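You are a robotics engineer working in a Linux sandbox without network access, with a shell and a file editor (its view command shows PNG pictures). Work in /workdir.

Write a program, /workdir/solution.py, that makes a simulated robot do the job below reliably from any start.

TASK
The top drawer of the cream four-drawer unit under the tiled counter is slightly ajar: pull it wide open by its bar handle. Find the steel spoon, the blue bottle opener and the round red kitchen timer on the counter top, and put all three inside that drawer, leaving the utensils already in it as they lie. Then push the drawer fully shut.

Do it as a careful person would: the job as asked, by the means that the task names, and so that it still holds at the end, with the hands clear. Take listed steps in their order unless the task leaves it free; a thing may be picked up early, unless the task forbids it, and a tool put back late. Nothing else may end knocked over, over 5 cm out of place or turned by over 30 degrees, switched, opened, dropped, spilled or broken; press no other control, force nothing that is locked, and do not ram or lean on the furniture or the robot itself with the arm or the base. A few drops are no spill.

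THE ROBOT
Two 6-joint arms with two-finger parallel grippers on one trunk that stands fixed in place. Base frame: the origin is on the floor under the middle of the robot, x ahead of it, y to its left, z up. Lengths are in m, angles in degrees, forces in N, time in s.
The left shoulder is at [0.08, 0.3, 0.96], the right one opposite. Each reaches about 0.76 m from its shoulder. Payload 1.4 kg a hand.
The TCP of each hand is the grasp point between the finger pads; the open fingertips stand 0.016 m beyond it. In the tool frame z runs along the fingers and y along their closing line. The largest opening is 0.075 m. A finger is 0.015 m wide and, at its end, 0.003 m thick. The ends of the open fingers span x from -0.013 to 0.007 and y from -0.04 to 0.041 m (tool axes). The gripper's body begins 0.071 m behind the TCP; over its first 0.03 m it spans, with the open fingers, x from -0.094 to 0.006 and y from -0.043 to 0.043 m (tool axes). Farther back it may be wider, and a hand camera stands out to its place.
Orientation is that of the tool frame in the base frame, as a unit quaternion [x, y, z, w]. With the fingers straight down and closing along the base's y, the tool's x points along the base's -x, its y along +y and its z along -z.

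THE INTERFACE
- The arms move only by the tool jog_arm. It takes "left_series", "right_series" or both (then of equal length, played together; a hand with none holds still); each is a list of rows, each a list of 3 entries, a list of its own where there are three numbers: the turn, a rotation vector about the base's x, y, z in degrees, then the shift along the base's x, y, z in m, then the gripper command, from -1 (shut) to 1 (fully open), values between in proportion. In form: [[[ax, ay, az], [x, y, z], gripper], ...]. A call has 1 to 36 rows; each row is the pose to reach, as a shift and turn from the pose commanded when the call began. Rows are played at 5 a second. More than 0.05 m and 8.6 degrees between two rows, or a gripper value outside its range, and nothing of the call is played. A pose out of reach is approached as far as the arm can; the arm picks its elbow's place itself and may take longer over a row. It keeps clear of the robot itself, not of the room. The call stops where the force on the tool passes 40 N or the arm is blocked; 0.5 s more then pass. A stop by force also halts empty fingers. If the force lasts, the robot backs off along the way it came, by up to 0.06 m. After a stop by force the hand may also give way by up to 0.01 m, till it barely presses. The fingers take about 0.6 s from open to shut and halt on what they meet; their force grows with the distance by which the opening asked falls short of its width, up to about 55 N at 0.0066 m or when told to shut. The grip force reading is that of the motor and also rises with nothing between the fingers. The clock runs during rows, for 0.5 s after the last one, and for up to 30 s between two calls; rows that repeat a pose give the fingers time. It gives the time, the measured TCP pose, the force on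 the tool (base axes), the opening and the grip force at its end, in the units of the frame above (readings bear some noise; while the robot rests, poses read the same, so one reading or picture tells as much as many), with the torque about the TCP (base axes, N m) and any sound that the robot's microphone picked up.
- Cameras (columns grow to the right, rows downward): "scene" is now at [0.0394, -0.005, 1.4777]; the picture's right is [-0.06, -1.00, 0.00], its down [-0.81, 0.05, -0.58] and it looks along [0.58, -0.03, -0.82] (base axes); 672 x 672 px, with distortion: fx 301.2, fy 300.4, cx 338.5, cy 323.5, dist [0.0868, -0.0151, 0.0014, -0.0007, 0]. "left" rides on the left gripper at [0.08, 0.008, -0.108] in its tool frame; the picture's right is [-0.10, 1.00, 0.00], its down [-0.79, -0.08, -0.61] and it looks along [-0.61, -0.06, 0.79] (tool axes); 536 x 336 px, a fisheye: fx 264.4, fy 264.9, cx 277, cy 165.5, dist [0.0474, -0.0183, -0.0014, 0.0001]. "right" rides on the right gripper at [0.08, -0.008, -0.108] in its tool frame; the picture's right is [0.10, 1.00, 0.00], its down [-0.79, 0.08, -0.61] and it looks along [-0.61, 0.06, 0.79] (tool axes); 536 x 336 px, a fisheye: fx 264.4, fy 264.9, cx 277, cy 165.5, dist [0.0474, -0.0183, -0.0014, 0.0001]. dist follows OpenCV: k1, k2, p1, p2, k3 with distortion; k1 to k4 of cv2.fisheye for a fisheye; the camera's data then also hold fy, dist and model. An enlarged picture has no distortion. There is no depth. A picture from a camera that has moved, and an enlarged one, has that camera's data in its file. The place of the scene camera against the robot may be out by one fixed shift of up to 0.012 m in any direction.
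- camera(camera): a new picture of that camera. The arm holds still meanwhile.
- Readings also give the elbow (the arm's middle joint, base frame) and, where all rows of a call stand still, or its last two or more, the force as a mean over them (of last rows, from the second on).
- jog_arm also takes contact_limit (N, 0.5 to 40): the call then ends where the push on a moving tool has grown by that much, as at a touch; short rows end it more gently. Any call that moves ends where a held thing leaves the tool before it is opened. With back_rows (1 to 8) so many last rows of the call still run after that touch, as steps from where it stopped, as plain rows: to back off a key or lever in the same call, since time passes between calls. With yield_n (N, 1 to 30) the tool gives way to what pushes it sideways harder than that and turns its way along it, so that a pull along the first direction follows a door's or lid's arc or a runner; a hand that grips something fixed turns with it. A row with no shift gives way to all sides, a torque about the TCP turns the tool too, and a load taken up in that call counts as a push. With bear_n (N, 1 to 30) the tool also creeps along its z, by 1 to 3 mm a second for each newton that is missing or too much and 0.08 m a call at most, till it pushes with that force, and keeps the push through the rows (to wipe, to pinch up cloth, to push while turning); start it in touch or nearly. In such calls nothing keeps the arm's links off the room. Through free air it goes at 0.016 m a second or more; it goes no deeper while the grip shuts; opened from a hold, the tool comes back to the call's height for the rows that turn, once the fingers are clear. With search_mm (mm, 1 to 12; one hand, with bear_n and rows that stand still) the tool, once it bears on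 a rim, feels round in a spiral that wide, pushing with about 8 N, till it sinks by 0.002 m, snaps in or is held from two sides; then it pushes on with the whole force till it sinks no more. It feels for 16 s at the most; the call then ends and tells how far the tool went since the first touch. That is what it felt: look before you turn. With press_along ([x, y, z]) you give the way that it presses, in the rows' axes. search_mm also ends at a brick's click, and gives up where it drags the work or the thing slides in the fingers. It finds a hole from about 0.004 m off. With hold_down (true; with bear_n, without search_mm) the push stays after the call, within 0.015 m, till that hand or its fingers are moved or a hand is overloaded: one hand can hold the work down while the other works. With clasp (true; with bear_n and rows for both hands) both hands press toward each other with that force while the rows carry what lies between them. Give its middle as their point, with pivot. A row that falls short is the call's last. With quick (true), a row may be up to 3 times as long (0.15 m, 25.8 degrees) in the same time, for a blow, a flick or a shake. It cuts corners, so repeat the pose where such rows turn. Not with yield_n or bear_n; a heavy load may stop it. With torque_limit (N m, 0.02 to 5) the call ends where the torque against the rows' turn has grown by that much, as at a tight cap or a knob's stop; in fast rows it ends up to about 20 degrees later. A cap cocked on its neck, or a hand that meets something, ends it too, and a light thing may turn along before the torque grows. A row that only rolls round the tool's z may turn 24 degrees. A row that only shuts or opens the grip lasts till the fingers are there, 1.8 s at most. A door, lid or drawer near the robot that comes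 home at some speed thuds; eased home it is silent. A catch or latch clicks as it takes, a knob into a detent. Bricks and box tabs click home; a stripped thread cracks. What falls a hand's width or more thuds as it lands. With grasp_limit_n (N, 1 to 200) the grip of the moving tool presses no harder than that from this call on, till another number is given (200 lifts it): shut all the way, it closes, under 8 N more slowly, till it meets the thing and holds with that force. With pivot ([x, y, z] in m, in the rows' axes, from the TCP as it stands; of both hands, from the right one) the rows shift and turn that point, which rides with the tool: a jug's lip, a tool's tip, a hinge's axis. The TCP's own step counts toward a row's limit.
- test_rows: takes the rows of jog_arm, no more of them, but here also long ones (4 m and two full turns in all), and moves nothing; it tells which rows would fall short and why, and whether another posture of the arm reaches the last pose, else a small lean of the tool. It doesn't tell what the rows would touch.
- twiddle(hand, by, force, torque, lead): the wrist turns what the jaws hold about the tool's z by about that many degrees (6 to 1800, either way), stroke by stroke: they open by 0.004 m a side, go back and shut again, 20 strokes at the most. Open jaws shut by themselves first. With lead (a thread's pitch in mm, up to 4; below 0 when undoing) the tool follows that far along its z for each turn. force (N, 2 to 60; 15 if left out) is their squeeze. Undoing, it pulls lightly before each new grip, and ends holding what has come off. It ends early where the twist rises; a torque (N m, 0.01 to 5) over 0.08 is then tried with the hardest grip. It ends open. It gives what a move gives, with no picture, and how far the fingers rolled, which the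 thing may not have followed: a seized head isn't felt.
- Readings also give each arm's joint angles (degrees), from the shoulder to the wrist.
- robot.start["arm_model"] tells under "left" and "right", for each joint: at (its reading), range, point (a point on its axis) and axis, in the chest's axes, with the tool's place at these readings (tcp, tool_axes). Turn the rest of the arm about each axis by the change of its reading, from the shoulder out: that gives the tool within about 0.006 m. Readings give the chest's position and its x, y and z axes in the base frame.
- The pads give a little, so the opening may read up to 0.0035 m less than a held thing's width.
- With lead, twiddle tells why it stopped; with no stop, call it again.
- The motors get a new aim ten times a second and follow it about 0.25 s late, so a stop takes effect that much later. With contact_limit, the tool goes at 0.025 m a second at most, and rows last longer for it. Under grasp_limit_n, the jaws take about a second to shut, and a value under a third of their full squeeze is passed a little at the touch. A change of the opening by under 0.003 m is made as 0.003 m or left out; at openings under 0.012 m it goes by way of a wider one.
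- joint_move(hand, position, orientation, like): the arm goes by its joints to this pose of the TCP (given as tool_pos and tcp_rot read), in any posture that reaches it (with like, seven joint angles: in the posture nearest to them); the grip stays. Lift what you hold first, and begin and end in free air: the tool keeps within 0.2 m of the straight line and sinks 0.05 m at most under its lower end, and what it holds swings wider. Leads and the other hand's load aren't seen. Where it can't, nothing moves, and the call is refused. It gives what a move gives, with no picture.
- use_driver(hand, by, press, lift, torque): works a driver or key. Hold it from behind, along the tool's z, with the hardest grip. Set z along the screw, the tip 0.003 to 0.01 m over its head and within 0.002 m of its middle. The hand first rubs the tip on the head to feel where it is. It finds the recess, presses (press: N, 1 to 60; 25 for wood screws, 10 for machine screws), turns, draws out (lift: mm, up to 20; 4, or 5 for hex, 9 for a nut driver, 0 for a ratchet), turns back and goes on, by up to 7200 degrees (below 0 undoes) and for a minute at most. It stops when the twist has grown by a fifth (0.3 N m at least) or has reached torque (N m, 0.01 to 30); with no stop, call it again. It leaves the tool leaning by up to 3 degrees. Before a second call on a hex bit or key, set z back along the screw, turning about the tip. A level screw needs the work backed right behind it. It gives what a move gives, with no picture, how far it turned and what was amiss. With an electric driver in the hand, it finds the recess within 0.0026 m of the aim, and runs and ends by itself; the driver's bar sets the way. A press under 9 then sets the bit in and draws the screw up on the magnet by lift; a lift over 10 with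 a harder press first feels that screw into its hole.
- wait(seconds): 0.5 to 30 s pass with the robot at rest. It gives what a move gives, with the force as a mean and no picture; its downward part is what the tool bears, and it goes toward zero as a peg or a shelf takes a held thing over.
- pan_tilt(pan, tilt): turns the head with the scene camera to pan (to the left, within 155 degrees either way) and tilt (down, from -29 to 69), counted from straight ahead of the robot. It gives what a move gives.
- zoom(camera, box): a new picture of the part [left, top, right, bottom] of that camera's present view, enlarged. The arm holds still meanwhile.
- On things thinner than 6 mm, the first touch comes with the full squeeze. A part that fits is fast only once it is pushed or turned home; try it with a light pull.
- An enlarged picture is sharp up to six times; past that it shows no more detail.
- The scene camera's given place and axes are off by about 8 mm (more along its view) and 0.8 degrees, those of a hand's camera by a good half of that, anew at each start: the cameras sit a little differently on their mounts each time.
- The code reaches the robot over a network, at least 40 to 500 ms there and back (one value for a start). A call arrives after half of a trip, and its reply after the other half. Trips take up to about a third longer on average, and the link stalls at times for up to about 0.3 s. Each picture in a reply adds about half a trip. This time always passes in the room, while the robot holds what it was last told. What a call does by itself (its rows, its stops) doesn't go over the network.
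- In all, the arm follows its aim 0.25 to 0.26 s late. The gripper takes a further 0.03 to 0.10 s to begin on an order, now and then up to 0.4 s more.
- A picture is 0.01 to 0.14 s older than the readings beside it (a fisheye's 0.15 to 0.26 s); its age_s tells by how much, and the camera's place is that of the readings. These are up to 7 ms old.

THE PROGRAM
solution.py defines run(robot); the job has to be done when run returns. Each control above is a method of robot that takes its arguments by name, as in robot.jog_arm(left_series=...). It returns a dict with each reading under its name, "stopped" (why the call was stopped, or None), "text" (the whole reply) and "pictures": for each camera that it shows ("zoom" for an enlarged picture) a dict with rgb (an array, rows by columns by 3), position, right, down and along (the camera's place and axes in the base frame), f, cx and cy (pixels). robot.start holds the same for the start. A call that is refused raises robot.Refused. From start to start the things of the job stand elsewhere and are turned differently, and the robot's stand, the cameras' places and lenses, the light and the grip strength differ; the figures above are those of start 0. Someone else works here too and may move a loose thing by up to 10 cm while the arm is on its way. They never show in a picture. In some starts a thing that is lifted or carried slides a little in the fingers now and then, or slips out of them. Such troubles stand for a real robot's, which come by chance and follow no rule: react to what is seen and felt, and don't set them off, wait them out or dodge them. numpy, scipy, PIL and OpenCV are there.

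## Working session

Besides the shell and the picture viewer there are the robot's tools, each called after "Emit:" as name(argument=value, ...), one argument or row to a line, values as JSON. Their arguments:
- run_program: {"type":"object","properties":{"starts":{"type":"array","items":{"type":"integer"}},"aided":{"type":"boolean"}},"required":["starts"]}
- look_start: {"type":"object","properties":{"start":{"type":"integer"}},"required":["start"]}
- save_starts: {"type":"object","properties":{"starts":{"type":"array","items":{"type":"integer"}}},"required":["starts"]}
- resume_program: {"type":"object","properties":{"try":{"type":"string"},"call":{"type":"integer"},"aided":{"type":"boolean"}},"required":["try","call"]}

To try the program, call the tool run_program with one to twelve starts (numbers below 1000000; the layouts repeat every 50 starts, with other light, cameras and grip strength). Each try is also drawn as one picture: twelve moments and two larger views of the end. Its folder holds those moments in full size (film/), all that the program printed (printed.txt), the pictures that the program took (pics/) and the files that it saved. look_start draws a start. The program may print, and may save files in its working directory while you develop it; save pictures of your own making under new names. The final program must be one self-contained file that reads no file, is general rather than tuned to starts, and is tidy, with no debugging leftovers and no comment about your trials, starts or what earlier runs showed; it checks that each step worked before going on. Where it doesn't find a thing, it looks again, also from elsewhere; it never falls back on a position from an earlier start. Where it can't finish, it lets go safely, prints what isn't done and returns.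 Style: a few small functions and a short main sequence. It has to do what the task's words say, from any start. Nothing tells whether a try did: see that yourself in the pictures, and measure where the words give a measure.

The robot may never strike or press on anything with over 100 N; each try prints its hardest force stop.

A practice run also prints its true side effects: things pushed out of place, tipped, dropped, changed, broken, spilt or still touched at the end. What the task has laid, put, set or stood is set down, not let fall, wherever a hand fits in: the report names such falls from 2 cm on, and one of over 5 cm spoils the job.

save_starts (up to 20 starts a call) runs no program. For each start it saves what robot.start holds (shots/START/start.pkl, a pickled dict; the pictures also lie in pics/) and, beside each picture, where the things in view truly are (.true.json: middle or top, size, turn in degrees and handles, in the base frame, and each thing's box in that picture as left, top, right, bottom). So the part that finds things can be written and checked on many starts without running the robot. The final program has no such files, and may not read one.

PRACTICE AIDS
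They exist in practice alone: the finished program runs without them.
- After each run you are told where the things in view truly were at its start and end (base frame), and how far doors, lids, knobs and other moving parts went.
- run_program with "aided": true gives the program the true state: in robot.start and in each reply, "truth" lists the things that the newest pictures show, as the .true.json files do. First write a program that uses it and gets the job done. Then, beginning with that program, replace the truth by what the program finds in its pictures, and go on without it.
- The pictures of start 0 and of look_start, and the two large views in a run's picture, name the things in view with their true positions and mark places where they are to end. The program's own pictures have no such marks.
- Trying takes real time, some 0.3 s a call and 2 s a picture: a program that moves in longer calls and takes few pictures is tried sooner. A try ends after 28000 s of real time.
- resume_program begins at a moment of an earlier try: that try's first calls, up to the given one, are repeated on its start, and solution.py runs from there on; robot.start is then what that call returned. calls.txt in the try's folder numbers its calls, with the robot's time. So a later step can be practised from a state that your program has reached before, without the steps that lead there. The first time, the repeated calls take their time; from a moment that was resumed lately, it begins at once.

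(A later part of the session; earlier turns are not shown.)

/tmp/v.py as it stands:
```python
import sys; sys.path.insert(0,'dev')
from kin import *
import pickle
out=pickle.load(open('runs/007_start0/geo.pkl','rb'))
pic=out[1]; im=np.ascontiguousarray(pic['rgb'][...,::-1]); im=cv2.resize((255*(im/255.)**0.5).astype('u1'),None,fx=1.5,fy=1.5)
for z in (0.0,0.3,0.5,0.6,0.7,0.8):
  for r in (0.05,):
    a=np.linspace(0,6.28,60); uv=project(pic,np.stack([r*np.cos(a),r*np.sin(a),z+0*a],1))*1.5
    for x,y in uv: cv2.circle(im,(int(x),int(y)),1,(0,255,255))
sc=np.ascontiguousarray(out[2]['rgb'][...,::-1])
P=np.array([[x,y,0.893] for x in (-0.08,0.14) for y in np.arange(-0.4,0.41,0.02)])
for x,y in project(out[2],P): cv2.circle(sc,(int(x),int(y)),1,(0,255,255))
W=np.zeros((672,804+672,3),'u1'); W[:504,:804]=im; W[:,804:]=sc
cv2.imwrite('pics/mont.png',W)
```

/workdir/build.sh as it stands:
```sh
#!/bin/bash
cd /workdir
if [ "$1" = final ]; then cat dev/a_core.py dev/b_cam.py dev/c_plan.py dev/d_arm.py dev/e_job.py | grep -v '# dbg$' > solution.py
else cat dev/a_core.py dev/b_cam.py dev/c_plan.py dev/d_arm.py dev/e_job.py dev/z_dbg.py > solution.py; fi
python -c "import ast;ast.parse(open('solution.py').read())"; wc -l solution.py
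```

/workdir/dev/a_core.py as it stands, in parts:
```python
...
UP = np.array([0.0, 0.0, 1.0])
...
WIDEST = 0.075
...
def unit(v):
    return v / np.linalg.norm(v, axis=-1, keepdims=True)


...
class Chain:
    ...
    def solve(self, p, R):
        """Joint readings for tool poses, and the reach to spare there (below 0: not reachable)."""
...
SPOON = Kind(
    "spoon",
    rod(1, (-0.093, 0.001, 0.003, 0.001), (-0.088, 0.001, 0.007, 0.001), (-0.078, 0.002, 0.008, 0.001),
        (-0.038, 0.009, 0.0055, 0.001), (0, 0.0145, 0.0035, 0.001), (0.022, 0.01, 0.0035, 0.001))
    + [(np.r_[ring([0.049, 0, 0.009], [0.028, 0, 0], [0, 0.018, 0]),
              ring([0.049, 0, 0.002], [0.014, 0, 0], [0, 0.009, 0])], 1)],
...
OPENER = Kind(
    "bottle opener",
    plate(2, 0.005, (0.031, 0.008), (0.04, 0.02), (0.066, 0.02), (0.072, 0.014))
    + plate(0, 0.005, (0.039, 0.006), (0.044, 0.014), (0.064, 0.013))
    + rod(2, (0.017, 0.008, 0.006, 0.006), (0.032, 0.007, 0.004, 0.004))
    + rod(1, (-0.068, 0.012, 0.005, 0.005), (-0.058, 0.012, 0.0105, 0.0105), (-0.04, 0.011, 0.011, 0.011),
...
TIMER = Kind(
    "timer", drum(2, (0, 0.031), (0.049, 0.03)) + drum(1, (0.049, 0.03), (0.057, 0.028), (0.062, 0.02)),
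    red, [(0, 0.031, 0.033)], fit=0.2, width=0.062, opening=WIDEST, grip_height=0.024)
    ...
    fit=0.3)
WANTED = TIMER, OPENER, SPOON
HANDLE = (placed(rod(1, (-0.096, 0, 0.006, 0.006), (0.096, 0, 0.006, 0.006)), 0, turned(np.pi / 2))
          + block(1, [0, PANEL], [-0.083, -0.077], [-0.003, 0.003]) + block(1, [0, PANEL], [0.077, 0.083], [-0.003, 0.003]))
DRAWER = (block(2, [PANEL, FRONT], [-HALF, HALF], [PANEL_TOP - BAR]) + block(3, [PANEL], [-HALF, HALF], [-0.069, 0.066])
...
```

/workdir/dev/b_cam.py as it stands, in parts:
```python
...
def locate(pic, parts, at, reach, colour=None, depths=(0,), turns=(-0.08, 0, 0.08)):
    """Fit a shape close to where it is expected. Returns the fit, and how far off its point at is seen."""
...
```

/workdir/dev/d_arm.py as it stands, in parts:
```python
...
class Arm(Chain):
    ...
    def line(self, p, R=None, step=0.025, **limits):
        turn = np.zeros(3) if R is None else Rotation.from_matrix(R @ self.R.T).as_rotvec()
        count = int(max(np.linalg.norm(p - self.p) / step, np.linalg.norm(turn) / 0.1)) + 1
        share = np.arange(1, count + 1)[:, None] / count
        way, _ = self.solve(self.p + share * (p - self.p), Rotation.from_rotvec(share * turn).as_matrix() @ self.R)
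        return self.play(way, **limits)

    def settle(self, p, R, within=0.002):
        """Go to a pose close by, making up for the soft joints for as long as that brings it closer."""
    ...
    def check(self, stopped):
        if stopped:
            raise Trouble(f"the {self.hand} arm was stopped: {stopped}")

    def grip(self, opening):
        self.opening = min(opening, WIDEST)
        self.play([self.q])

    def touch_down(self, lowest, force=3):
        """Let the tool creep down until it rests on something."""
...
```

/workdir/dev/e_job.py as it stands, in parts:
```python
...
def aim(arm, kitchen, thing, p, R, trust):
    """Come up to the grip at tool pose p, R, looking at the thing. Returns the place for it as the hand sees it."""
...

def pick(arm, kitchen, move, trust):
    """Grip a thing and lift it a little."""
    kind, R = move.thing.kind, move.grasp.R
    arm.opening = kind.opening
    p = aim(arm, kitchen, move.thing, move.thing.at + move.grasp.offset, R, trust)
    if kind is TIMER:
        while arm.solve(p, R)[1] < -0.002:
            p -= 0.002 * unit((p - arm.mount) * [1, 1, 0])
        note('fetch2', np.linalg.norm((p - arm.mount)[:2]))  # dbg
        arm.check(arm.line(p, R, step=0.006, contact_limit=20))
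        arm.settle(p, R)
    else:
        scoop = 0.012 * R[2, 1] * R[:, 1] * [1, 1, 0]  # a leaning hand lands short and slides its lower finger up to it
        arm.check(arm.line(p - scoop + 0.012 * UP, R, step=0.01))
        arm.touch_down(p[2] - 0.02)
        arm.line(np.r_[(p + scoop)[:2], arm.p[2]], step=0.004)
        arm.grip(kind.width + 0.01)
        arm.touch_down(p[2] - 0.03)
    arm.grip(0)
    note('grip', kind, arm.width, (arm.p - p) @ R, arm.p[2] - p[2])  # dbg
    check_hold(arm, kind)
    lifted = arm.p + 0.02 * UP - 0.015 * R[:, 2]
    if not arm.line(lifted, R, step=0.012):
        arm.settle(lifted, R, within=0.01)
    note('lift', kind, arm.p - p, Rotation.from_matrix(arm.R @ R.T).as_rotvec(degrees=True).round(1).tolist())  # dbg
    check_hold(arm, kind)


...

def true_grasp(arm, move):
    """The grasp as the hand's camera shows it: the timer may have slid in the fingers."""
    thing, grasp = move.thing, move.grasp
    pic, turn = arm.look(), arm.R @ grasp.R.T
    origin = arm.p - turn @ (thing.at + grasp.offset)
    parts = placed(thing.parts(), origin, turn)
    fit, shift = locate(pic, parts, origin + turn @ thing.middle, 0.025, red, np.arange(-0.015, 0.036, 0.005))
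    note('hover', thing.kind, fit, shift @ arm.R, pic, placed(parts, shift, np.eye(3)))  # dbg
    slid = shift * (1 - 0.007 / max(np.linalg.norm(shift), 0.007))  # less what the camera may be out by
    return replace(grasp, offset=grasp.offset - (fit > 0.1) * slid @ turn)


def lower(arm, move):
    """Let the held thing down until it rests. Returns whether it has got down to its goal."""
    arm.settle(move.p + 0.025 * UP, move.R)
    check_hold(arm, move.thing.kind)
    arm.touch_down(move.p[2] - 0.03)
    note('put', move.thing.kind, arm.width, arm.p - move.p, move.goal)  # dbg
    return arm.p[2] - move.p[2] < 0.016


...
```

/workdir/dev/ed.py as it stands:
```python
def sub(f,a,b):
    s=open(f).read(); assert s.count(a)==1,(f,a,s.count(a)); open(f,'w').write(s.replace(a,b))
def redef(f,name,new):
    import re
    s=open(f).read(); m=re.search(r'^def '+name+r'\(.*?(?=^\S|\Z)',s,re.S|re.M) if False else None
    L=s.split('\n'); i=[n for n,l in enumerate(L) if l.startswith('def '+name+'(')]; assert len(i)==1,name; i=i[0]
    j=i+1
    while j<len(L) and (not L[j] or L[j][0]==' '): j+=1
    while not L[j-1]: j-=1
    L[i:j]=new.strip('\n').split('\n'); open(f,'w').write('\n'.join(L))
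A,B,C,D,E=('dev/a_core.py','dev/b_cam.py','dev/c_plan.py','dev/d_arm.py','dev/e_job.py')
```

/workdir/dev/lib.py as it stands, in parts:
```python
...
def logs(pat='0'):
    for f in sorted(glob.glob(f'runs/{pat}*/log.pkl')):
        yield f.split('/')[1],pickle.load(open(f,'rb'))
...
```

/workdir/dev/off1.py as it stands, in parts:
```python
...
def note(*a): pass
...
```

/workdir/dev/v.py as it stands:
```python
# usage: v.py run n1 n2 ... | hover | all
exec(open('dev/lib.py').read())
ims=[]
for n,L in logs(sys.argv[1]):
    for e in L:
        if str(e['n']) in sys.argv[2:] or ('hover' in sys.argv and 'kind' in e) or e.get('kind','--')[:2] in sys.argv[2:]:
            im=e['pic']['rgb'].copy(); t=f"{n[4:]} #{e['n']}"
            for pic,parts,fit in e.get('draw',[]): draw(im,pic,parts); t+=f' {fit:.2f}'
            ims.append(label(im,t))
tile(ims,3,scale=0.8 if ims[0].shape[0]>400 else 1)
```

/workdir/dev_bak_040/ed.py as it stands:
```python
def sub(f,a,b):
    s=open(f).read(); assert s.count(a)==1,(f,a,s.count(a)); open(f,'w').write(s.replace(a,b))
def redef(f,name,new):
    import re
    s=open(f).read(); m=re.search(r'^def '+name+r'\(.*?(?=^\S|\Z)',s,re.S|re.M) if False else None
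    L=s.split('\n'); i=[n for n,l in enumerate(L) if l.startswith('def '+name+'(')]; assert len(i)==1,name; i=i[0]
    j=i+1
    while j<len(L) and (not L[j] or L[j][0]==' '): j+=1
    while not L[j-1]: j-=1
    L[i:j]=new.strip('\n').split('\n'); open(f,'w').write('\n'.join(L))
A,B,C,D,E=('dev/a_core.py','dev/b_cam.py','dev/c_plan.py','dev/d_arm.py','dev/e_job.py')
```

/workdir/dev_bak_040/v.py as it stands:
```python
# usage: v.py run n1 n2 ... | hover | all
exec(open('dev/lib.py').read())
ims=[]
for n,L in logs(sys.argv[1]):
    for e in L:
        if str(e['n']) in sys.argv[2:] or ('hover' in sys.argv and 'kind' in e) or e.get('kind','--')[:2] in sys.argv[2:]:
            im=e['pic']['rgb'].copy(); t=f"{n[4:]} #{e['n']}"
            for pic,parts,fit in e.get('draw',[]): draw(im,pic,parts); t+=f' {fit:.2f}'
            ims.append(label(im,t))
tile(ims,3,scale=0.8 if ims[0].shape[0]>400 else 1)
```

```bash
cd /workdir; cat dev/truth.py | head -30; f=$(ls shots/10/pics/*scene*.true.json shots/10/*scene*.true.json 2>/dev/null | head -1); head -c 1200 $f; cat runs/031_start110/printed.txt; grep -v seen runs/031_start110/notes.txt | tail -40 | cut -c1-160
```

```text
GRIP_SHIFT = {'bottle opener': -0.002, 'spoon': 0.008, 'measuring cup': -0.0435}
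def true_kitchen(truth):
    t = [t for t in truth if t['name'] == 'top drawer'][0]
    a = unit(np.array(t['axis'], float)); yaw = np.arctan2(-a[1], -a[0])
    H = np.array(t['handles'][0]) * [1, 1, 0]
    return Kitchen(H - a * (t['now'] - BAR_SHUT), yaw, t['now'])
def true_thing(truth, kind):
    for t in truth:
        if t['name'] == {'timer': 'kitchen timer', 'bottle opener': 'bottle opener', 'measuring cup': 'measuring cup', 'spoon': 'steel spoon'}[kind.name]:
            yaw = np.radians(t['yaw']); c = np.array(t['centre']); c[2] = COUNTER if c[2] > 0.88 else FLOOR
            return Thing(kind, c + GRIP_SHIFT.get(kind.name, 0) * heading(yaw), yaw)
def true_free():
    C = Kitchen.CELL
    m = np.zeros((int((BACK - FRONT) / C), int(2 * SIDE / C)), bool)
    for u0, u1, v0, v1 in [(.136, .27, .158, .182), (.27, .426, .142, .198), (.148, .31, .072, .088), (.31, .414, .053, .107), (.131, .35, -.007, .007), (.35, .43, -.024, .024), (.211, .3, -.075, -.065), (.3, .351, -.085, -.055)]:
        m[int((u0 - FRONT) / C):int((u1 - FRONT) / C), int((v0 + SIDE) / C):int((v1 + SIDE) / C)] = 1
    return ndimage.distance_transform_edt(~m) * C
{"time_s": 0.0, "things": [{"name": "top drawer", "centre": [0.931, -0.026, 0.772], "handles": [[0.758, 0.147, 0.789]], "moves": "slides", "axis": [-0.71, 0.71, 0.0], "now": 0.05, "shut_open": [0.0, 0.475], "box": [242, 246, 366, 350]}, {"name": "bottle opener", "centre": [0.602, -0.139, 0.912], "size": [0.14, 0.041, 0.023], "yaw": -112.0, "tilt": 0, "foot_top_z": [0.9, 0.923], "handles": [[0.614, -0.11, 0.911]], "box": [351, 297, 397, 316]}, {"name": "steel spoon", "centre": [0.513, -0.359, 0.908], "size": [0.17, 0.036, 0.016], "yaw": -133.0, "tilt": 0, "foot_top_z": [0.9, 0.916]}, {"name": "kitchen timer", "centre": [0.808, -0.159, 0.917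], "size": [0.062, 0.062, 0.034], "yaw": -150.0, "tilt": 0, "foot_top_z": [0.9, 0.934], "box": [362, 258, 381, 271]}, {"name": "left cupboard door", "centre": [0.451, -0.297, 0.506], "handles": [[0.285, -0.396, 0.739]], "moves": "turns", "axis": [0.0, 0.0, -1.0], "pivot": [0.604, -0.132, 0.505], "now": 0.0, "shut_open": [0.0, 108.0], "box": [358, 327, 515, 479]}, {"name": "blender lid", "centre": [0.569, -0.569, 0.922], "size": [0.136, 0.136, 0.045], "yaw": -135.0, "tilt": 0, "foot_top_z": [0.9, 0.945], "handles": [[0.569, -0.569, 0.935]], "box": Trying again, as the grip missed the timer.
Trying again, as the grip missed the timer.
2 fetch timer [72,0] [-8,-1,60] 0.001 ([550,-240,900] y325)
6 hand right 0.260 [-5,-4,-2]
6 hover timer 0.270 [5,1,15]
10 hand right 0.274 [-5,-4,-3]
10 hover timer 0.252 [-3,0,6]
10 fetch2 0.736
16 grip timer 0.000 [-7,0,0] 0.007
21 fetch timer [72,0] [-32,-6,60] 0.001 ([550,-240,900] y335)
26 hand right 0.262 [-5,-4,0]
26 hover timer 0.281 [5,1,15]
31 hand right 0.267 [-5,-4,-3]
31 hover timer 0.282 [-3,-1,6]
31 fetch2 0.737
37 grip timer 0.000 [-2,1,-3] 0.003
```

```bash
cd /workdir; python - <<'EOF'
exec(open('dev/ed.py').read())
sub(E,'''def pick(arm, kitchen, move, trust):
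    """Grip a thing and lift it a little."""
    kind, R = move.thing.kind, move.grasp.R
    arm.opening = kind.opening
    p = aim(arm, kitchen, move.thing, move.thing.at + move.grasp.offset, R, trust)
    if kind is TIMER:
        while arm.solve(p, R)[1] < -0.002:
            p -= 0.002 * unit((p - arm.mount) * [1, 1, 0])
        note('fetch2', np.linalg.norm((p - arm.mount)[:2]))  # dbg
        arm.check(arm.line(p, R, step=0.006, contact_limit=20))
        arm.settle(p, R)
    else:
        scoop = 0.012 * R[2, 1] * R[:, 1] * [1, 1, 0]  # a leaning hand lands short and slides its lower finger up to it
        arm.check(arm.line(p - scoop + 0.012 * UP, R, step=0.01))
        arm.touch_down(p[2] - 0.02)
        arm.line(np.r_[(p + scoop)[:2], arm.p[2]], step=0.004)
        arm.grip(kind.width + 0.01)
        arm.touch_down(p[2] - 0.03)
    arm.grip(0)
''','''def grip_timer(arm, p, R, clear):
    """Grip the timer. Fingers that have only its dial would wind it, so they grip again lower where there is room."""
    while arm.solve(p, R)[1] < -0.002:
        p = p - 0.002 * unit((p - arm.mount) * [1, 1, 0])
    note('fetch2', np.linalg.norm((p - arm.mount)[:2]))  # dbg
    arm.check(arm.line(p, R, step=0.006, contact_limit=20))
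    arm.settle(p, R)
    arm.grip(0)
    note('width', str(arm.width))  # dbg
    if arm.width < DIAL and clear > 0.015:
        arm.grip(WIDEST)
        arm.line(arm.p - 0.01 * UP, R, step=0.004, contact_limit=10)
        arm.grip(0)
        note('regrip', str(arm.width))  # dbg


def grip_handle(arm, p, R, width):
    """Set the fingertips down on either side of a handle, and grip it."""
    scoop = 0.012 * R[2, 1] * R[:, 1] * [1, 1, 0]  # a leaning hand lands short and slides its lower finger up to it
    arm.check(arm.line(p - scoop + 0.012 * UP, R, step=0.01))
    arm.touch_down(p[2] - 0.02)
    arm.line(np.r_[(p + scoop)[:2], arm.p[2]], step=0.004)
    arm.grip(width + 0.01)
    arm.touch_down(p[2] - 0.03)
    arm.grip(0)


def pick(arm, kitchen, move, trust):
    """Grip a thing and lift it a little."""
    kind, R = move.thing.kind, move.grasp.R
    arm.opening = kind.opening
    p = aim(arm, kitchen, move.thing, move.thing.at + move.grasp.offset, R, trust)
    if kind is TIMER:
        grip_timer(arm, p, R, 0 if move.grasp.far else move.grasp.clear)
    else:
        grip_handle(arm, p, R, kind.width)
''')
sub(A,'''WANTED = TIMER, OPENER, SPOON
''','''WANTED = TIMER, OPENER, SPOON
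DIAL = 0.0595  # a grip on the timer that is narrower than this has only its dial
''')
EOF
./build.sh
```

```text
1397 solution.py
```

Emit:
run_program(
  starts=[164,103,170,171,172,173,174,175,176,177],
)

```text
start 164: the program ran to its end; ended at 313 s after 170 calls; force stops 0; side effects: none; picture: runs/047_start164/film.png
truly, at the start (base frame, m): top drawer middle [0.86, -0.097, 0.772], slid to 0.05 (shut 0.0, open 0.475); bottle opener middle [0.65, -0.303, 0.912], turned -91.0 degrees; steel spoon middle [0.462, -0.416, 0.908], turned 133.0 degrees; kitchen timer middle [0.625, -0.144, 0.917], turned 101.0 degrees; dial middle [0.625, -0.144, 0.948], turned to 0.0 degrees (shut 0.0, open 355.0); hand towel middle [0.52, 0.588, 1.116], its own corners [[0.406, 0.678, 0.989], [0.609, 0.481, 0.992], [0.626, 0.504, 0.995], [0.43, 0.696, 0.999]], 7% lying open; left cupboard door middle [0.38, -0.367, 0.506], turned to 0.0 degrees (shut 0.0, open 108.0); blender lid middle [0.499, -0.64, 0.922], turned -135.0 degrees
truly, at the end (base frame, m): top drawer middle [0.896, -0.132, 0.772], slid to 0.0 (shut 0.0, open 0.475); hand towel middle [0.52, 0.588, 1.116], its own corners [[0.406, 0.678, 0.989], [0.609, 0.481, 0.992], [0.626, 0.504, 0.995], [0.43, 0.696, 0.999]], 7% lying open; blender lid middle [0.499, -0.64, 0.922], turned -135.0 degrees
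truly, parts that move: top drawer slides from 0 (shut) to 475 (open) mm: 50 at the start, 0 to 456.2 on the way, 0 at the end; dial turns from 0 (shut) to 355 (open) degrees: 0 at the start, 0 to 34.6 on the way, 28.7 at the end; left cupboard door turns from 0 (shut) to 108 (open) degrees: 0 at the start, 0 to 0 on the way, 0 at the end; second drawer slides from 0 (shut) to 475 (open) mm: 0 at the start, 0 to 0 on the way, 0 at the end; kitchen scale tare button slides from 0 (shut) to 2 (open) mm: -0 at the start, -0 to -0 on the way, -0 at the end; third drawer slides from 0 (shut) to 475 (open) mm: 0 at the start, 0 to 0 on the way, 0 at the end

start 103: the program ran to its end; ended at 292 s after 160 calls; force stops 0; side effects: none; picture: runs/047_start103/film.png
truly, at the start (base frame, m): top drawer middle [0.896, -0.132, 0.772], slid to 0.05 (shut 0.0, open 0.475); bottle opener middle [0.607, -0.235, 0.912], turned -74.0 degrees; steel spoon middle [0.581, -0.433, 0.908], turned 60.0 degrees; kitchen timer middle [0.698, -0.327, 0.917], turned -47.0 degrees; hand towel middle [0.556, 0.553, 1.116], its own corners [[0.441, 0.642, 0.989], [0.645, 0.446, 0.992], [0.662, 0.468, 0.995], [0.465, 0.661, 0.999]], 7% lying open; dial middle [0.698, -0.327, 0.948], turned to 0.0 degrees (shut 0.0, open 355.0); left cupboard door middle [0.416, -0.403, 0.506], turned to 0.0 degrees (shut 0.0, open 108.0); blender lid middle [0.534, -0.675, 0.922], turned -135.0 degrees
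truly, at the end (base frame, m): top drawer middle [0.931, -0.167, 0.772], slid to 0.0 (shut 0.0, open 0.475); hand towel middle [0.556, 0.553, 1.116], its own corners [[0.441, 0.642, 0.989], [0.645, 0.446, 0.992], [0.662, 0.468, 0.995], [0.465, 0.661, 0.999]], 7% lying open
truly, parts that move: top drawer slides from 0 (shut) to 475 (open) mm: 50 at the start, 0 to 458.2 on the way, 0 at the end; dial turns from 0 (shut) to 355 (open) degrees: 0 at the start, 0 to 0.5 on the way, 0.5 at the end; left cupboard door turns from 0 (shut) to 108 (open) degrees: 0 at the start, 0 to 0 on the way, 0 at the end; second drawer slides from 0 (shut) to 475 (open) mm: 0 at the start, 0 to 0 on the way, 0 at the end; kitchen scale tare button slides from 0 (shut) to 2 (open) mm: -0 at the start, -0 to -0 on the way, -0 at the end; third drawer slides from 0 (shut) to 475 (open) mm: 0 at the start, 0 to 0 on the way, 0 at the end

start 170: the program ran to its end; ended at 290 s after 175 calls; force stops 0; side effects: none; picture: runs/047_start170/film.png
truly, at the start (base frame, m): top drawer middle [0.719, -0.238, 0.772], slid to 0.05 (shut 0.0, open 0.475); steel spoon middle [0.298, -0.501, 0.908], turned -105.0 degrees; kitchen timer middle [0.582, -0.401, 0.917], turned -30.0 degrees; hand towel middle [0.379, 0.447, 1.116], its own corners [[0.264, 0.536, 0.989], [0.468, 0.34, 0.992], [0.485, 0.363, 0.995], [0.288, 0.555, 0.999]], 7% lying open; dial middle [0.582, -0.401, 0.948], turned to 0.0 degrees (shut 0.0, open 355.0); piece of avocado middle [0.62, -0.532, 0.915], turned -115.0 degrees; piece of avocado middle [0.592, -0.569, 0.917], turned 165.0 degrees
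truly, at the end (base frame, m): top drawer middle [0.754, -0.274, 0.772], slid to -0.0 (shut 0.0, open 0.475); hand towel middle [0.379, 0.447, 1.116], its own corners [[0.264, 0.536, 0.989], [0.462, 0.332, 0.993], [0.485, 0.362, 0.995], [0.288, 0.555, 0.999]], 7% lying open; blender lid middle [0.357, -0.781, 0.922], turned -135.0 degrees
truly, parts that move: top drawer slides from 0 (shut) to 475 (open) mm: 50 at the start, 0 to 335.4 on the way, -0 at the end; dial turns from 0 (shut) to 355 (open) degrees: 0 at the start, 0 to 0.6 on the way, 0.2 at the end; second drawer slides from 0 (shut) to 475 (open) mm: 0 at the start, 0 to 0 on the way, 0 at the end; third drawer slides from 0 (shut) to 475 (open) mm: 0 at the start, 0 to 0 on the way, 0 at the end; kitchen scale tare button slides from 0 (shut) to 2 (open) mm: -0 at the start, -0 to -0 on the way, -0 at the end

start 171: the program ran to its end; ended at 297 s after 172 calls; force stops 0; side effects: none; picture: runs/047_start171/film.png
truly, at the start (base frame, m): top drawer middle [0.79, -0.167, 0.772], slid to 0.05 (shut 0.0, open 0.475); bottle opener middle [0.468, -0.284, 0.912], turned -48.0 degrees; steel spoon middle [0.414, -0.438, 0.908], turned 14.0 degrees; kitchen timer middle [0.651, -0.303, 0.917], turned 66.0 degrees; hand towel middle [0.45, 0.518, 1.116], its own corners [[0.335, 0.607, 0.989], [0.539, 0.411, 0.992], [0.556, 0.433, 0.995], [0.359, 0.625, 0.999]], 7% lying open; dial middle [0.651, -0.303, 0.948], turned to 0.0 degrees (shut 0.0, open 355.0); left cupboard door middle [0.31, -0.438, 0.506], turned to 0.0 degrees (shut 0.0, open 108.0); piece of avocado middle [0.662, -0.499, 0.917], turned 165.0 degrees; piece of avocado middle [0.691, -0.461, 0.915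], turned -115.0 degrees
truly, at the end (base frame, m): top drawer middle [0.825, -0.203, 0.772], slid to 0.0 (shut 0.0, open 0.475); hand towel middle [0.45, 0.518, 1.116], its own corners [[0.335, 0.607, 0.989], [0.539, 0.411, 0.992], [0.556, 0.433, 0.995], [0.359, 0.625, 0.999]], 7% lying open; blender lid middle [0.428, -0.711, 0.922], turned -135.0 degrees
truly, parts that move: top drawer slides from 0 (shut) to 475 (open) mm: 50 at the start, 0 to 435.2 on the way, 0 at the end; dial turns from 0 (shut) to 355 (open) degrees: 0 at the start, 0 to 0 on the way, 0 at the end; left cupboard door turns from 0 (shut) to 108 (open) degrees: 0 at the start, 0 to 0 on the way, 0 at the end; second drawer slides from 0 (shut) to 475 (open) mm: 0 at the start, 0 to 0 on the way, 0 at the end; kitchen scale tare button slides from 0 (shut) to 2 (open) mm: -0 at the start, -0 to -0 on the way, -0 at the end; third drawer slides from 0 (shut) to 475 (open) mm: 0 at the start, 0 to 0 on the way, 0 at the end

start 172: the program ran to its end; ended at 284 s after 171 calls; force stops 0; side effects: none; picture: runs/047_start172/film.png
truly, at the start (base frame, m): top drawer middle [0.86, -0.167, 0.772], slid to 0.05 (shut 0.0, open 0.475); bottle opener middle [0.678, -0.302, 0.912], turned -122.0 degrees; steel spoon middle [0.532, -0.356, 0.908], turned -38.0 degrees; kitchen timer middle [0.547, -0.256, 0.917], turned 67.0 degrees; dial middle [0.547, -0.256, 0.948], turned to 0.0 degrees (shut 0.0, open 355.0); hand towel middle [0.52, 0.518, 1.116], its own corners [[0.406, 0.607, 0.989], [0.609, 0.411, 0.992], [0.626, 0.433, 0.995], [0.43, 0.625, 0.999]], 7% lying open; left cupboard door middle [0.38, -0.438, 0.506], turned to 0.0 degrees (shut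 0.0, open 108.0)
truly, at the end (base frame, m): top drawer middle [0.896, -0.203, 0.772], slid to 0.0 (shut 0.0, open 0.475); hand towel middle [0.52, 0.518, 1.116], its own corners [[0.406, 0.607, 0.989], [0.609, 0.411, 0.992], [0.626, 0.433, 0.995], [0.43, 0.625, 0.999]], 7% lying open
truly, parts that move: top drawer slides from 0 (shut) to 475 (open) mm: 50 at the start, 0 to 453.5 on the way, 0 at the end; dial turns from 0 (shut) to 355 (open) degrees: 0 at the start, 0 to 0 on the way, 0 at the end; left cupboard door turns from 0 (shut) to 108 (open) degrees: 0 at the start, 0 to 0 on the way, 0 at the end; second drawer slides from 0 (shut) to 475 (open) mm: 0 at the start, 0 to 0 on the way, 0 at the end; kitchen scale tare button slides from 0 (shut) to 2 (open) mm: -0 at the start, -0 to -0 on the way, -0 at the end; third drawer slides from 0 (shut) to 475 (open) mm: 0 at the start, 0 to 0 on the way, 0 at the end

start 173: the program ran to its end; ended at 279 s after 176 calls; force stops 0; side effects: none; picture: runs/047_start173/film.png
truly, at the start (base frame, m): top drawer middle [0.86, -0.097, 0.772], slid to 0.05 (shut 0.0, open 0.475); bottle opener middle [0.528, -0.232, 0.912], turned -52.0 degrees; steel spoon middle [0.455, -0.413, 0.908], turned 19.0 degrees; kitchen timer middle [0.679, -0.17, 0.917], turned -135.0 degrees; hand towel middle [0.52, 0.588, 1.116], its own corners [[0.406, 0.678, 0.989], [0.609, 0.481, 0.992], [0.626, 0.504, 0.995], [0.43, 0.696, 0.999]], 7% lying open; dial middle [0.679, -0.17, 0.948], turned to 0.0 degrees (shut 0.0, open 355.0); left cupboard door middle [0.38, -0.367, 0.506], turned to 0.0 degrees (shut 0.0, open 108.0); blender lid middle [0.499, -0.64, 0.922], turned -135.0 degrees
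truly, at the end (base frame, m): top drawer middle [0.896, -0.132, 0.772], slid to 0.0 (shut 0.0, open 0.475); hand towel middle [0.52, 0.588, 1.116], its own corners [[0.406, 0.678, 0.989], [0.609, 0.481, 0.992], [0.626, 0.504, 0.995], [0.43, 0.696, 0.999]], 7% lying open; blender lid middle [0.499, -0.64, 0.922], turned -135.0 degrees
truly, parts that move: top drawer slides from 0 (shut) to 475 (open) mm: 50 at the start, 0 to 475 on the way, 0 at the end; dial turns from 0 (shut) to 355 (open) degrees: 0 at the start, 0 to 0 on the way, 0 at the end; left cupboard door turns from 0 (shut) to 108 (open) degrees: 0 at the start, 0 to 0 on the way, 0 at the end; second drawer slides from 0 (shut) to 475 (open) mm: 0 at the start, 0 to 0 on the way, 0 at the end; kitchen scale tare button slides from 0 (shut) to 2 (open) mm: -0 at the start, -0 to -0 on the way, -0 at the end; third drawer slides from 0 (shut) to 475 (open) mm: 0 at the start, 0 to 0 on the way, 0 at the end

start 174: the program ran to its end; ended at 281 s after 167 calls; force stops 1, the hardest at 40 N; side effects: none; picture: runs/047_start174/film.png
truly, at the start (base frame, m): top drawer middle [0.896, -0.132, 0.772], slid to 0.05 (shut 0.0, open 0.475); bottle opener middle [0.6, -0.276, 0.912], turned -59.0 degrees; steel spoon middle [0.497, -0.484, 0.908], turned 85.0 degrees; kitchen timer middle [0.634, -0.188, 0.917], turned 52.0 degrees; dial middle [0.634, -0.188, 0.948], turned to 0.0 degrees (shut 0.0, open 355.0); hand towel middle [0.556, 0.553, 1.116], its own corners [[0.441, 0.642, 0.989], [0.645, 0.446, 0.992], [0.662, 0.468, 0.995], [0.465, 0.661, 0.999]], 7% lying open; left cupboard door middle [0.416, -0.403, 0.506], turned to 0.0 degrees (shut 0.0, open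 108.0); blender lid middle [0.534, -0.675, 0.922], turned -135.0 degrees
truly, at the end (base frame, m): top drawer middle [0.931, -0.167, 0.772], slid to 0.0 (shut 0.0, open 0.475); hand towel middle [0.556, 0.553, 1.116], its own corners [[0.441, 0.642, 0.989], [0.645, 0.446, 0.992], [0.662, 0.468, 0.995], [0.465, 0.661, 0.999]], 7% lying open
truly, parts that move: top drawer slides from 0 (shut) to 475 (open) mm: 50 at the start, 0 to 457.7 on the way, 0 at the end; dial turns from 0 (shut) to 355 (open) degrees: 0 at the start, 0 to 0 on the way, 0 at the end; left cupboard door turns from 0 (shut) to 108 (open) degrees: 0 at the start, 0 to 0 on the way, 0 at the end; second drawer slides from 0 (shut) to 475 (open) mm: 0 at the start, 0 to 0 on the way, 0 at the end; kitchen scale tare button slides from 0 (shut) to 2 (open) mm: -0 at the start, -0 to -0 on the way, -0 at the end; third drawer slides from 0 (shut) to 475 (open) mm: 0 at the start, 0 to 0 on the way, 0 at the end

start 175: the program ran to its end; ended at 344 s after 173 calls; force stops 1, the hardest at 40 N; side effects: none; picture: runs/047_start175/film.png
truly, at the start (base frame, m): top drawer middle [0.896, -0.132, 0.772], slid to 0.05 (shut 0.0, open 0.475); bottle opener middle [0.651, -0.297, 0.912], turned -135.0 degrees; steel spoon middle [0.523, -0.44, 0.908], turned -36.0 degrees; kitchen timer middle [0.612, -0.238, 0.917], turned -51.0 degrees; dial middle [0.612, -0.238, 0.948], turned to 0.0 degrees (shut 0.0, open 355.0); hand towel middle [0.556, 0.553, 1.116], its own corners [[0.441, 0.642, 0.989], [0.645, 0.446, 0.992], [0.662, 0.468, 0.995], [0.465, 0.661, 0.999]], 7% lying open; left cupboard door middle [0.416, -0.403, 0.506], turned to 0.0 degrees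 (shut 0.0, open 108.0); blender lid middle [0.534, -0.675, 0.922], turned -135.0 degrees
truly, at the end (base frame, m): top drawer middle [0.931, -0.167, 0.772], slid to 0.0 (shut 0.0, open 0.475); hand towel middle [0.556, 0.553, 1.116], its own corners [[0.441, 0.642, 0.989], [0.645, 0.446, 0.992], [0.662, 0.468, 0.995], [0.465, 0.661, 0.999]], 7% lying open
truly, parts that move: top drawer slides from 0 (shut) to 475 (open) mm: 50 at the start, 0 to 436.8 on the way, 0 at the end; dial turns from 0 (shut) to 355 (open) degrees: 0 at the start, 0 to 0.1 on the way, 0.1 at the end; left cupboard door turns from 0 (shut) to 108 (open) degrees: 0 at the start, 0 to 0 on the way, 0 at the end; second drawer slides from 0 (shut) to 475 (open) mm: 0 at the start, 0 to 0 on the way, 0 at the end; kitchen scale tare button slides from 0 (shut) to 2 (open) mm: -0 at the start, -0 to -0 on the way, -0 at the end; third drawer slides from 0 (shut) to 475 (open) mm: 0 at the start, 0 to 0 on the way, 0 at the end

start 176: the program ran to its end; ended at 306 s after 177 calls; force stops 0; side effects: none; picture: runs/047_start176/film.png
truly, at the start (base frame, m): top drawer middle [0.896, -0.061, 0.772], slid to 0.05 (shut 0.0, open 0.475); bottle opener middle [0.595, -0.222, 0.912], turned -46.0 degrees; steel spoon middle [0.481, -0.402, 0.908], turned -127.0 degrees; kitchen timer middle [0.665, -0.118, 0.917], turned 135.0 degrees; dial middle [0.665, -0.118, 0.948], turned to 0.0 degrees (shut 0.0, open 355.0); left cupboard door middle [0.416, -0.332, 0.506], turned to 0.0 degrees (shut 0.0, open 108.0); hand towel middle [0.556, 0.624, 1.116], its own corners [[0.441, 0.713, 0.989], [0.645, 0.517, 0.992], [0.662, 0.539, 0.995], [0.465, 0.731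, 0.999]], 7% lying open; blender lid middle [0.534, -0.605, 0.922], turned -135.0 degrees
truly, at the end (base frame, m): top drawer middle [0.931, -0.097, 0.772], slid to 0.0 (shut 0.0, open 0.475); blender lid middle [0.534, -0.605, 0.922], turned -135.0 degrees
truly, parts that move: top drawer slides from 0 (shut) to 475 (open) mm: 50 at the start, 0 to 458.9 on the way, 0 at the end; dial turns from 0 (shut) to 355 (open) degrees: 0 at the start, 0 to 0.1 on the way, 0 at the end; left cupboard door turns from 0 (shut) to 108 (open) degrees: 0 at the start, 0 to 0 on the way, 0 at the end; second drawer slides from 0 (shut) to 475 (open) mm: 0 at the start, 0 to 0 on the way, 0 at the end; kitchen scale tare button slides from 0 (shut) to 2 (open) mm: -0 at the start, -0 to -0 on the way, -0 at the end; third drawer slides from 0 (shut) to 475 (open) mm: 0 at the start, 0 to 0 on the way, 0 at the end
Looking again, as the bottle opener is no longer where it was seen.

start 177: the program ran to its end; ended at 322 s after 194 calls; force stops 0; side effects: none; picture: runs/047_start177/film.png
truly, at the start (base frame, m): top drawer middle [0.79, -0.167, 0.772], slid to 0.05 (shut 0.0, open 0.475); bottle opener middle [0.471, -0.289, 0.912], turned 135.0 degrees; steel spoon middle [0.407, -0.521, 0.908], turned 132.0 degrees; kitchen timer middle [0.544, -0.185, 0.917], turned 149.0 degrees; dial middle [0.544, -0.185, 0.948], turned to 0.0 degrees (shut 0.0, open 355.0); hand towel middle [0.45, 0.518, 1.116], its own corners [[0.335, 0.607, 0.989], [0.539, 0.411, 0.992], [0.556, 0.433, 0.995], [0.359, 0.625, 0.999]], 7% lying open; left cupboard door middle [0.31, -0.438, 0.506], turned to 0.0 degrees (shut 0.0, open 108.0); piece of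 avocado middle [0.662, -0.499, 0.917], turned 165.0 degrees; piece of avocado middle [0.691, -0.461, 0.915], turned -115.0 degrees
truly, at the end (base frame, m): top drawer middle [0.825, -0.203, 0.772], slid to 0.0 (shut 0.0, open 0.475); hand towel middle [0.45, 0.518, 1.116], its own corners [[0.335, 0.607, 0.989], [0.539, 0.411, 0.992], [0.556, 0.433, 0.995], [0.359, 0.625, 0.999]], 7% lying open; blender lid middle [0.428, -0.711, 0.922], turned -135.0 degrees
truly, parts that move: top drawer slides from 0 (shut) to 475 (open) mm: 50 at the start, 0 to 429.6 on the way, 0 at the end; dial turns from 0 (shut) to 355 (open) degrees: 0 at the start, 0 to 0.2 on the way, 0.2 at the end; left cupboard door turns from 0 (shut) to 108 (open) degrees: 0 at the start, 0 to 0 on the way, 0 at the end; second drawer slides from 0 (shut) to 475 (open) mm: 0 at the start, 0 to 0 on the way, 0 at the end; kitchen scale tare button slides from 0 (shut) to 2 (open) mm: -0 at the start, -0 to -0 on the way, -0 at the end; third drawer slides from 0 (shut) to 475 (open) mm: 0 at the start, 0 to 0 on the way, 0 at the end
Looking again, as the bottle opener is not in the fingers.
```

```bash
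cd /workdir; grep -H -E "width|regrip" runs/047_*/notes.txt; grep -v seen runs/047_start164/notes.txt | awk '$1>=113 && $1<=150' | cut -c1-150; python dev/v.py 047_start164 ti
```

```text
runs/047_start103/notes.txt:119 width 0.0611
runs/047_start164/notes.txt:124 width 0.0588
runs/047_start164/notes.txt:127 regrip 0.0585
runs/047_start170/notes.txt:130 width 0.06
runs/047_start171/notes.txt:130 width 0.0612
runs/047_start172/notes.txt:131 width 0.0611
runs/047_start173/notes.txt:128 width 0.0609
runs/047_start174/notes.txt:126 width 0.061
runs/047_start175/notes.txt:127 width 0.0605
runs/047_start176/notes.txt:135 width 0.0607
runs/047_start177/notes.txt:153 width 0.0606
116 hand right 0.322 [-3,1,-5]
116 hover timer 0.445 [4,-1,4]
120 hand right 0.290 [-4,1,-5]
120 hover timer 0.432 [-7,2,9]
120 fetch2 0.598
124 width 0.0588
127 regrip 0.0585
127 grip timer 0.059 [3,-1,5] -0.006
129 lift timer [-15,-3,17] [-0.7, 2.2, 0.0]
129 route right timer 0.011
136 hover timer 0.166 [-1,3,-15]
136 route right timer 0.031
141 touch -0.017 [400,700,-700]
142 touch -0.007 [-2,-5,2]
143 touch 0.000 [-3,-2,4]
143 put timer 0.059 [4,6,0] ([453,218,754] y55)
144 touch 0.000 [-5,-7,4]
149 check timer [148,-59] [1,-9] -55
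```

View /workdir/pics/mont.png

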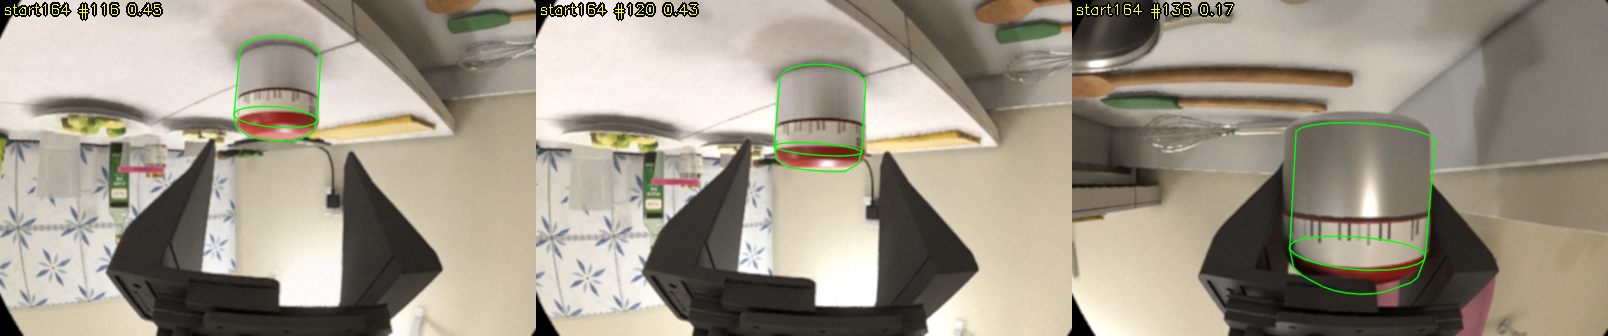

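```bash
cd /workdir; cat dev/lib.py; cat > dev/t37.py <<'EOF'
exec(open('dev/lib.py').read())
for n,L in logs(sys.argv[1]):
    for e in L:
        if e.get('kind')=='timer':
            pic,parts,fit=e['draw'][0]
            base=parts[0][0][:24].mean(0); top=parts[1][0][-24:].mean(0); mid=(base+top)/2
            d=np.linalg.norm(mid-pic['position'])
            out=[]
            for dep in np.arange(-0.024,0.025,0.004):
                f,s=locate(pic,parts,mid,0.01,red,[dep]); out.append(int(f*100))
            print(n,e['n'],'dist %.3f'%d,'camz %.3f'%(pic['position'][2]-base[2]),out,'best',-24+4*int(np.argmax(out)))
EOF
python dev/t37.py 047
```

```text
import sys,pickle,glob,re,time
for f in ('a_core','b_cam','truth'): exec(open(f'dev/{f}.py').read())
def tile(ims,cols,out='pics/mont.png',scale=1):
    h=max(m.shape[0] for m in ims); w=max(m.shape[1] for m in ims)
    W=np.zeros((h*((len(ims)+cols-1)//cols),w*cols,3),'u1')
    for i,m in enumerate(ims): W[h*(i//cols):h*(i//cols)+m.shape[0],w*(i%cols):w*(i%cols)+m.shape[1]]=m if m.ndim==3 else m[...,None]
    if scale!=1: W=cv2.resize(W,None,fx=scale,fy=scale,interpolation=cv2.INTER_AREA)
    cv2.imwrite(out,W[...,::-1])
def label(im,t,y=14):
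    im=np.ascontiguousarray(im); cv2.putText(im,t,(3,y),0,0.5,(0,0,0),3); cv2.putText(im,t,(3,y),0,0.5,(255,255,0)); return im
def logs(pat='0'):
    for f in sorted(glob.glob(f'runs/{pat}*/log.pkl')):
        yield f.split('/')[1],pickle.load(open(f,'rb'))
def gridrect(pic,o,a,b,ra,rb,res=0.0003,g=0.01):
    A=np.arange(*ra,res); B=np.arange(*rb,res)
    uv=project(pic,o+A[None,:,None]*a+B[:,None,None]*b).astype('f4')
    im=cv2.remap(np.ascontiguousarray(pic['rgb']),uv[...,0],uv[...,1],cv2.INTER_CUBIC)
    for k in np.arange(np.ceil(ra[0]/g),ra[1]/g):
        x=min(int((k*g-ra[0])/res),im.shape[1]-1); im[::4,x]=(255,0,255); cv2.putText(im,f'{k*g*100:.0f}',(x+2,12),0,0.35,(255,0,255))
    for k in np.arange(np.ceil(rb[0]/g),rb[1]/g):
        y=min(int((k*g-rb[0])/res),im.shape[0]-1); im[y,::4]=(255,0,255); cv2.putText(im,f'{k*g*100:.0f}',(2,y+12),0,0.35,(255,0,255))
    return im
def draw(im,pic,parts,c=(0,255,0)):
    for pts,_ in parts: cv2.polylines(im,[cv2.convexHull(np.int32(16*project(pic,pts)))],True,c,1,cv2.LINE_AA,4)

SEEN=[]
def seen(kind,fit,thing,pic): SEEN.append((kind.name,fit,thing))
NOTES=[]
def note(*a): NOTES.append(a)
047_start103 112 dist 0.201 camz 0.105 [17, 21, 25, 31, 39, 46, 51, 51, 45, 40, 39, 38, 35] best 0
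047_start103 115 dist 0.184 camz 0.086 [13, 16, 19, 26, 32, 39, 42, 39, 35, 35, 35, 33, 30] best 0
047_start103 125 dist 0.141 camz 0.041 [9, 10, 14, 20, 24, 25, 28, 26, 19, 17, 18, 18, 19] best 0
047_start164 116 dist 0.197 camz 0.095 [12, 15, 19, 23, 28, 34, 40, 43, 43, 41, 40, 40, 37] best 4
047_start164 120 dist 0.185 camz 0.073 [13, 18, 25, 34, 40, 42, 40, 43, 43, 37, 31, 27, 24] best 4
047_start164 136 dist 0.117 camz 0.021 [2, 4, 6, 8, 10, 13, 14, 11, 6, 5, 5, 6, 6] best 0
047_start170 120 dist 0.204 camz 0.156 [25, 29, 35, 43, 49, 50, 50, 51, 50, 43, 35, 31, 28] best 4
047_start170 126 dist 0.175 camz 0.129 [18, 24, 33, 41, 50, 53, 53, 56, 53, 44, 36, 30, 25] best 4
047_start170 135 dist 0.126 camz 0.089 [7, 10, 15, 18, 24, 31, 30, 26, 23, 18, 16, 16, 17] best -4
047_start171 121 dist 0.191 camz 0.123 [16, 19, 25, 32, 40, 48, 53, 51, 45, 47, 46, 40, 33] best 0
047_start171 126 dist 0.171 camz 0.096 [14, 16, 18, 20, 27, 36, 43, 44, 39, 40, 37, 32, 27] best 4
047_start171 137 dist 0.133 camz 0.070 [12, 16, 22, 28, 35, 45, 49, 41, 35, 33, 31, 28, 23] best 0
047_start172 120 dist 0.200 camz 0.175 [25, 29, 36, 44, 51, 56, 59, 58, 55, 54, 50, 44, 36] best 0
047_start172 125 dist 0.170 camz 0.147 [17, 22, 26, 31, 42, 51, 57, 58, 56, 55, 50, 43, 33] best 4
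047_start172 137 dist 0.134 camz 0.093 [21, 25, 33, 37, 36, 38, 43, 42, 34, 26, 23, 20, 19] best 0
047_start173 117 dist 0.201 camz 0.097 [17, 19, 22, 27, 35, 41, 45, 43, 38, 36, 34, 30, 25] best 0
047_start173 123 dist 0.184 camz 0.078 [10, 13, 16, 24, 34, 42, 44, 40, 38, 39, 36, 31, 26] best 0
047_start173 137 dist 0.135 camz 0.045 [5, 8, 11, 15, 20, 25, 26, 27, 22, 19, 19, 19, 18] best 4
047_start174 119 dist 0.189 camz 0.125 [19, 23, 27, 34, 41, 48, 54, 57, 53, 45, 47, 44, 39] best 4
047_start174 124 dist 0.174 camz 0.112 [14, 17, 22, 28, 34, 42, 49, 51, 45, 42, 42, 38, 32] best 4
047_start174 132 dist 0.136 camz 0.075 [17, 21, 28, 32, 39, 50, 55, 42, 32, 27, 25, 23, 21] best 0
047_start175 120 dist 0.193 camz 0.115 [26, 31, 39, 46, 50, 51, 48, 46, 44, 37, 29, 23, 20] best -4
047_start175 124 dist 0.185 camz 0.107 [22, 26, 33, 42, 49, 51, 47, 44, 42, 36, 29, 24, 19] best -4
047_start175 133 dist 0.134 camz 0.043 [6, 7, 10, 15, 23, 33, 44, 41, 30, 25, 22, 21, 20] best 0
047_start176 126 dist 0.196 camz 0.093 [15, 19, 24, 29, 37, 43, 45, 44, 40, 37, 35, 32, 27] best 0
047_start176 132 dist 0.174 camz 0.074 [11, 12, 14, 19, 28, 36, 44, 46, 43, 41, 41, 36, 30] best 4
047_start176 142 dist 0.140 camz 0.018 [9, 12, 15, 20, 24, 28, 26, 20, 18, 17, 17, 16, 15] best -4
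047_start177 142 dist 0.200 camz 0.143 [21, 25, 30, 38, 45, 51, 52, 50, 49, 46, 42, 35, 30] best 0
047_start177 147 dist 0.174 camz 0.117 [16, 20, 23, 30, 39, 47, 49, 47, 46, 43, 35, 29, 26] best 0
047_start177 160 dist 0.126 camz 0.074 [12, 14, 18, 27, 37, 46, 45, 43, 40, 36, 36, 30, 25] best -4
```

```bash
cd /workdir; python - <<'EOF'
exec(open('dev/ed.py').read())
s=open(E).read()
i=s.index('def true_grasp'); j=s.index('def lower(')
tg=s[i:j]; s=s[:i]+s[j:]
tg=tg.replace('np.arange(-0.015, 0.036, 0.005)','np.arange(-0.025, 0.036, 0.005)').replace('the timer may have slid in the fingers','the timer may sit elsewhere in the fingers than planned')
s=s.replace('def grip_timer(',tg+'def grip_timer(')
open(E,'w').write(s)
redef(E,'grip_timer','''
def grip_timer(arm, move, p):
    """Grip the timer. Fingers that have only its dial would wind it, so they take a new grip where they can."""
    R = move.grasp.R
    while arm.solve(p, R)[1] < -0.002:
        p = p - 0.002 * unit((p - arm.mount) * [1, 1, 0])
    note('fetch2', np.linalg.norm((p - arm.mount)[:2]))  # dbg
    arm.check(arm.line(p, R, step=0.006, contact_limit=20))
    arm.settle(p, R)
    arm.grip(0)
    for _ in range(2):
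        note('width', str(arm.width))  # dbg
        if arm.width > DIAL or move.grasp.far:
            return
        off = true_grasp(arm, move).offset - move.grasp.offset
        arm.grip(WIDEST)
        arm.line(arm.p - off - 0.004 * UP, R, step=0.004, contact_limit=10)
        arm.grip(0)
''')
sub(E,'grip_timer(arm, p, R, 0 if move.grasp.far else move.grasp.clear)','grip_timer(arm, move, p)')
EOF
./build.sh
```

```text
1400 solution.py
```

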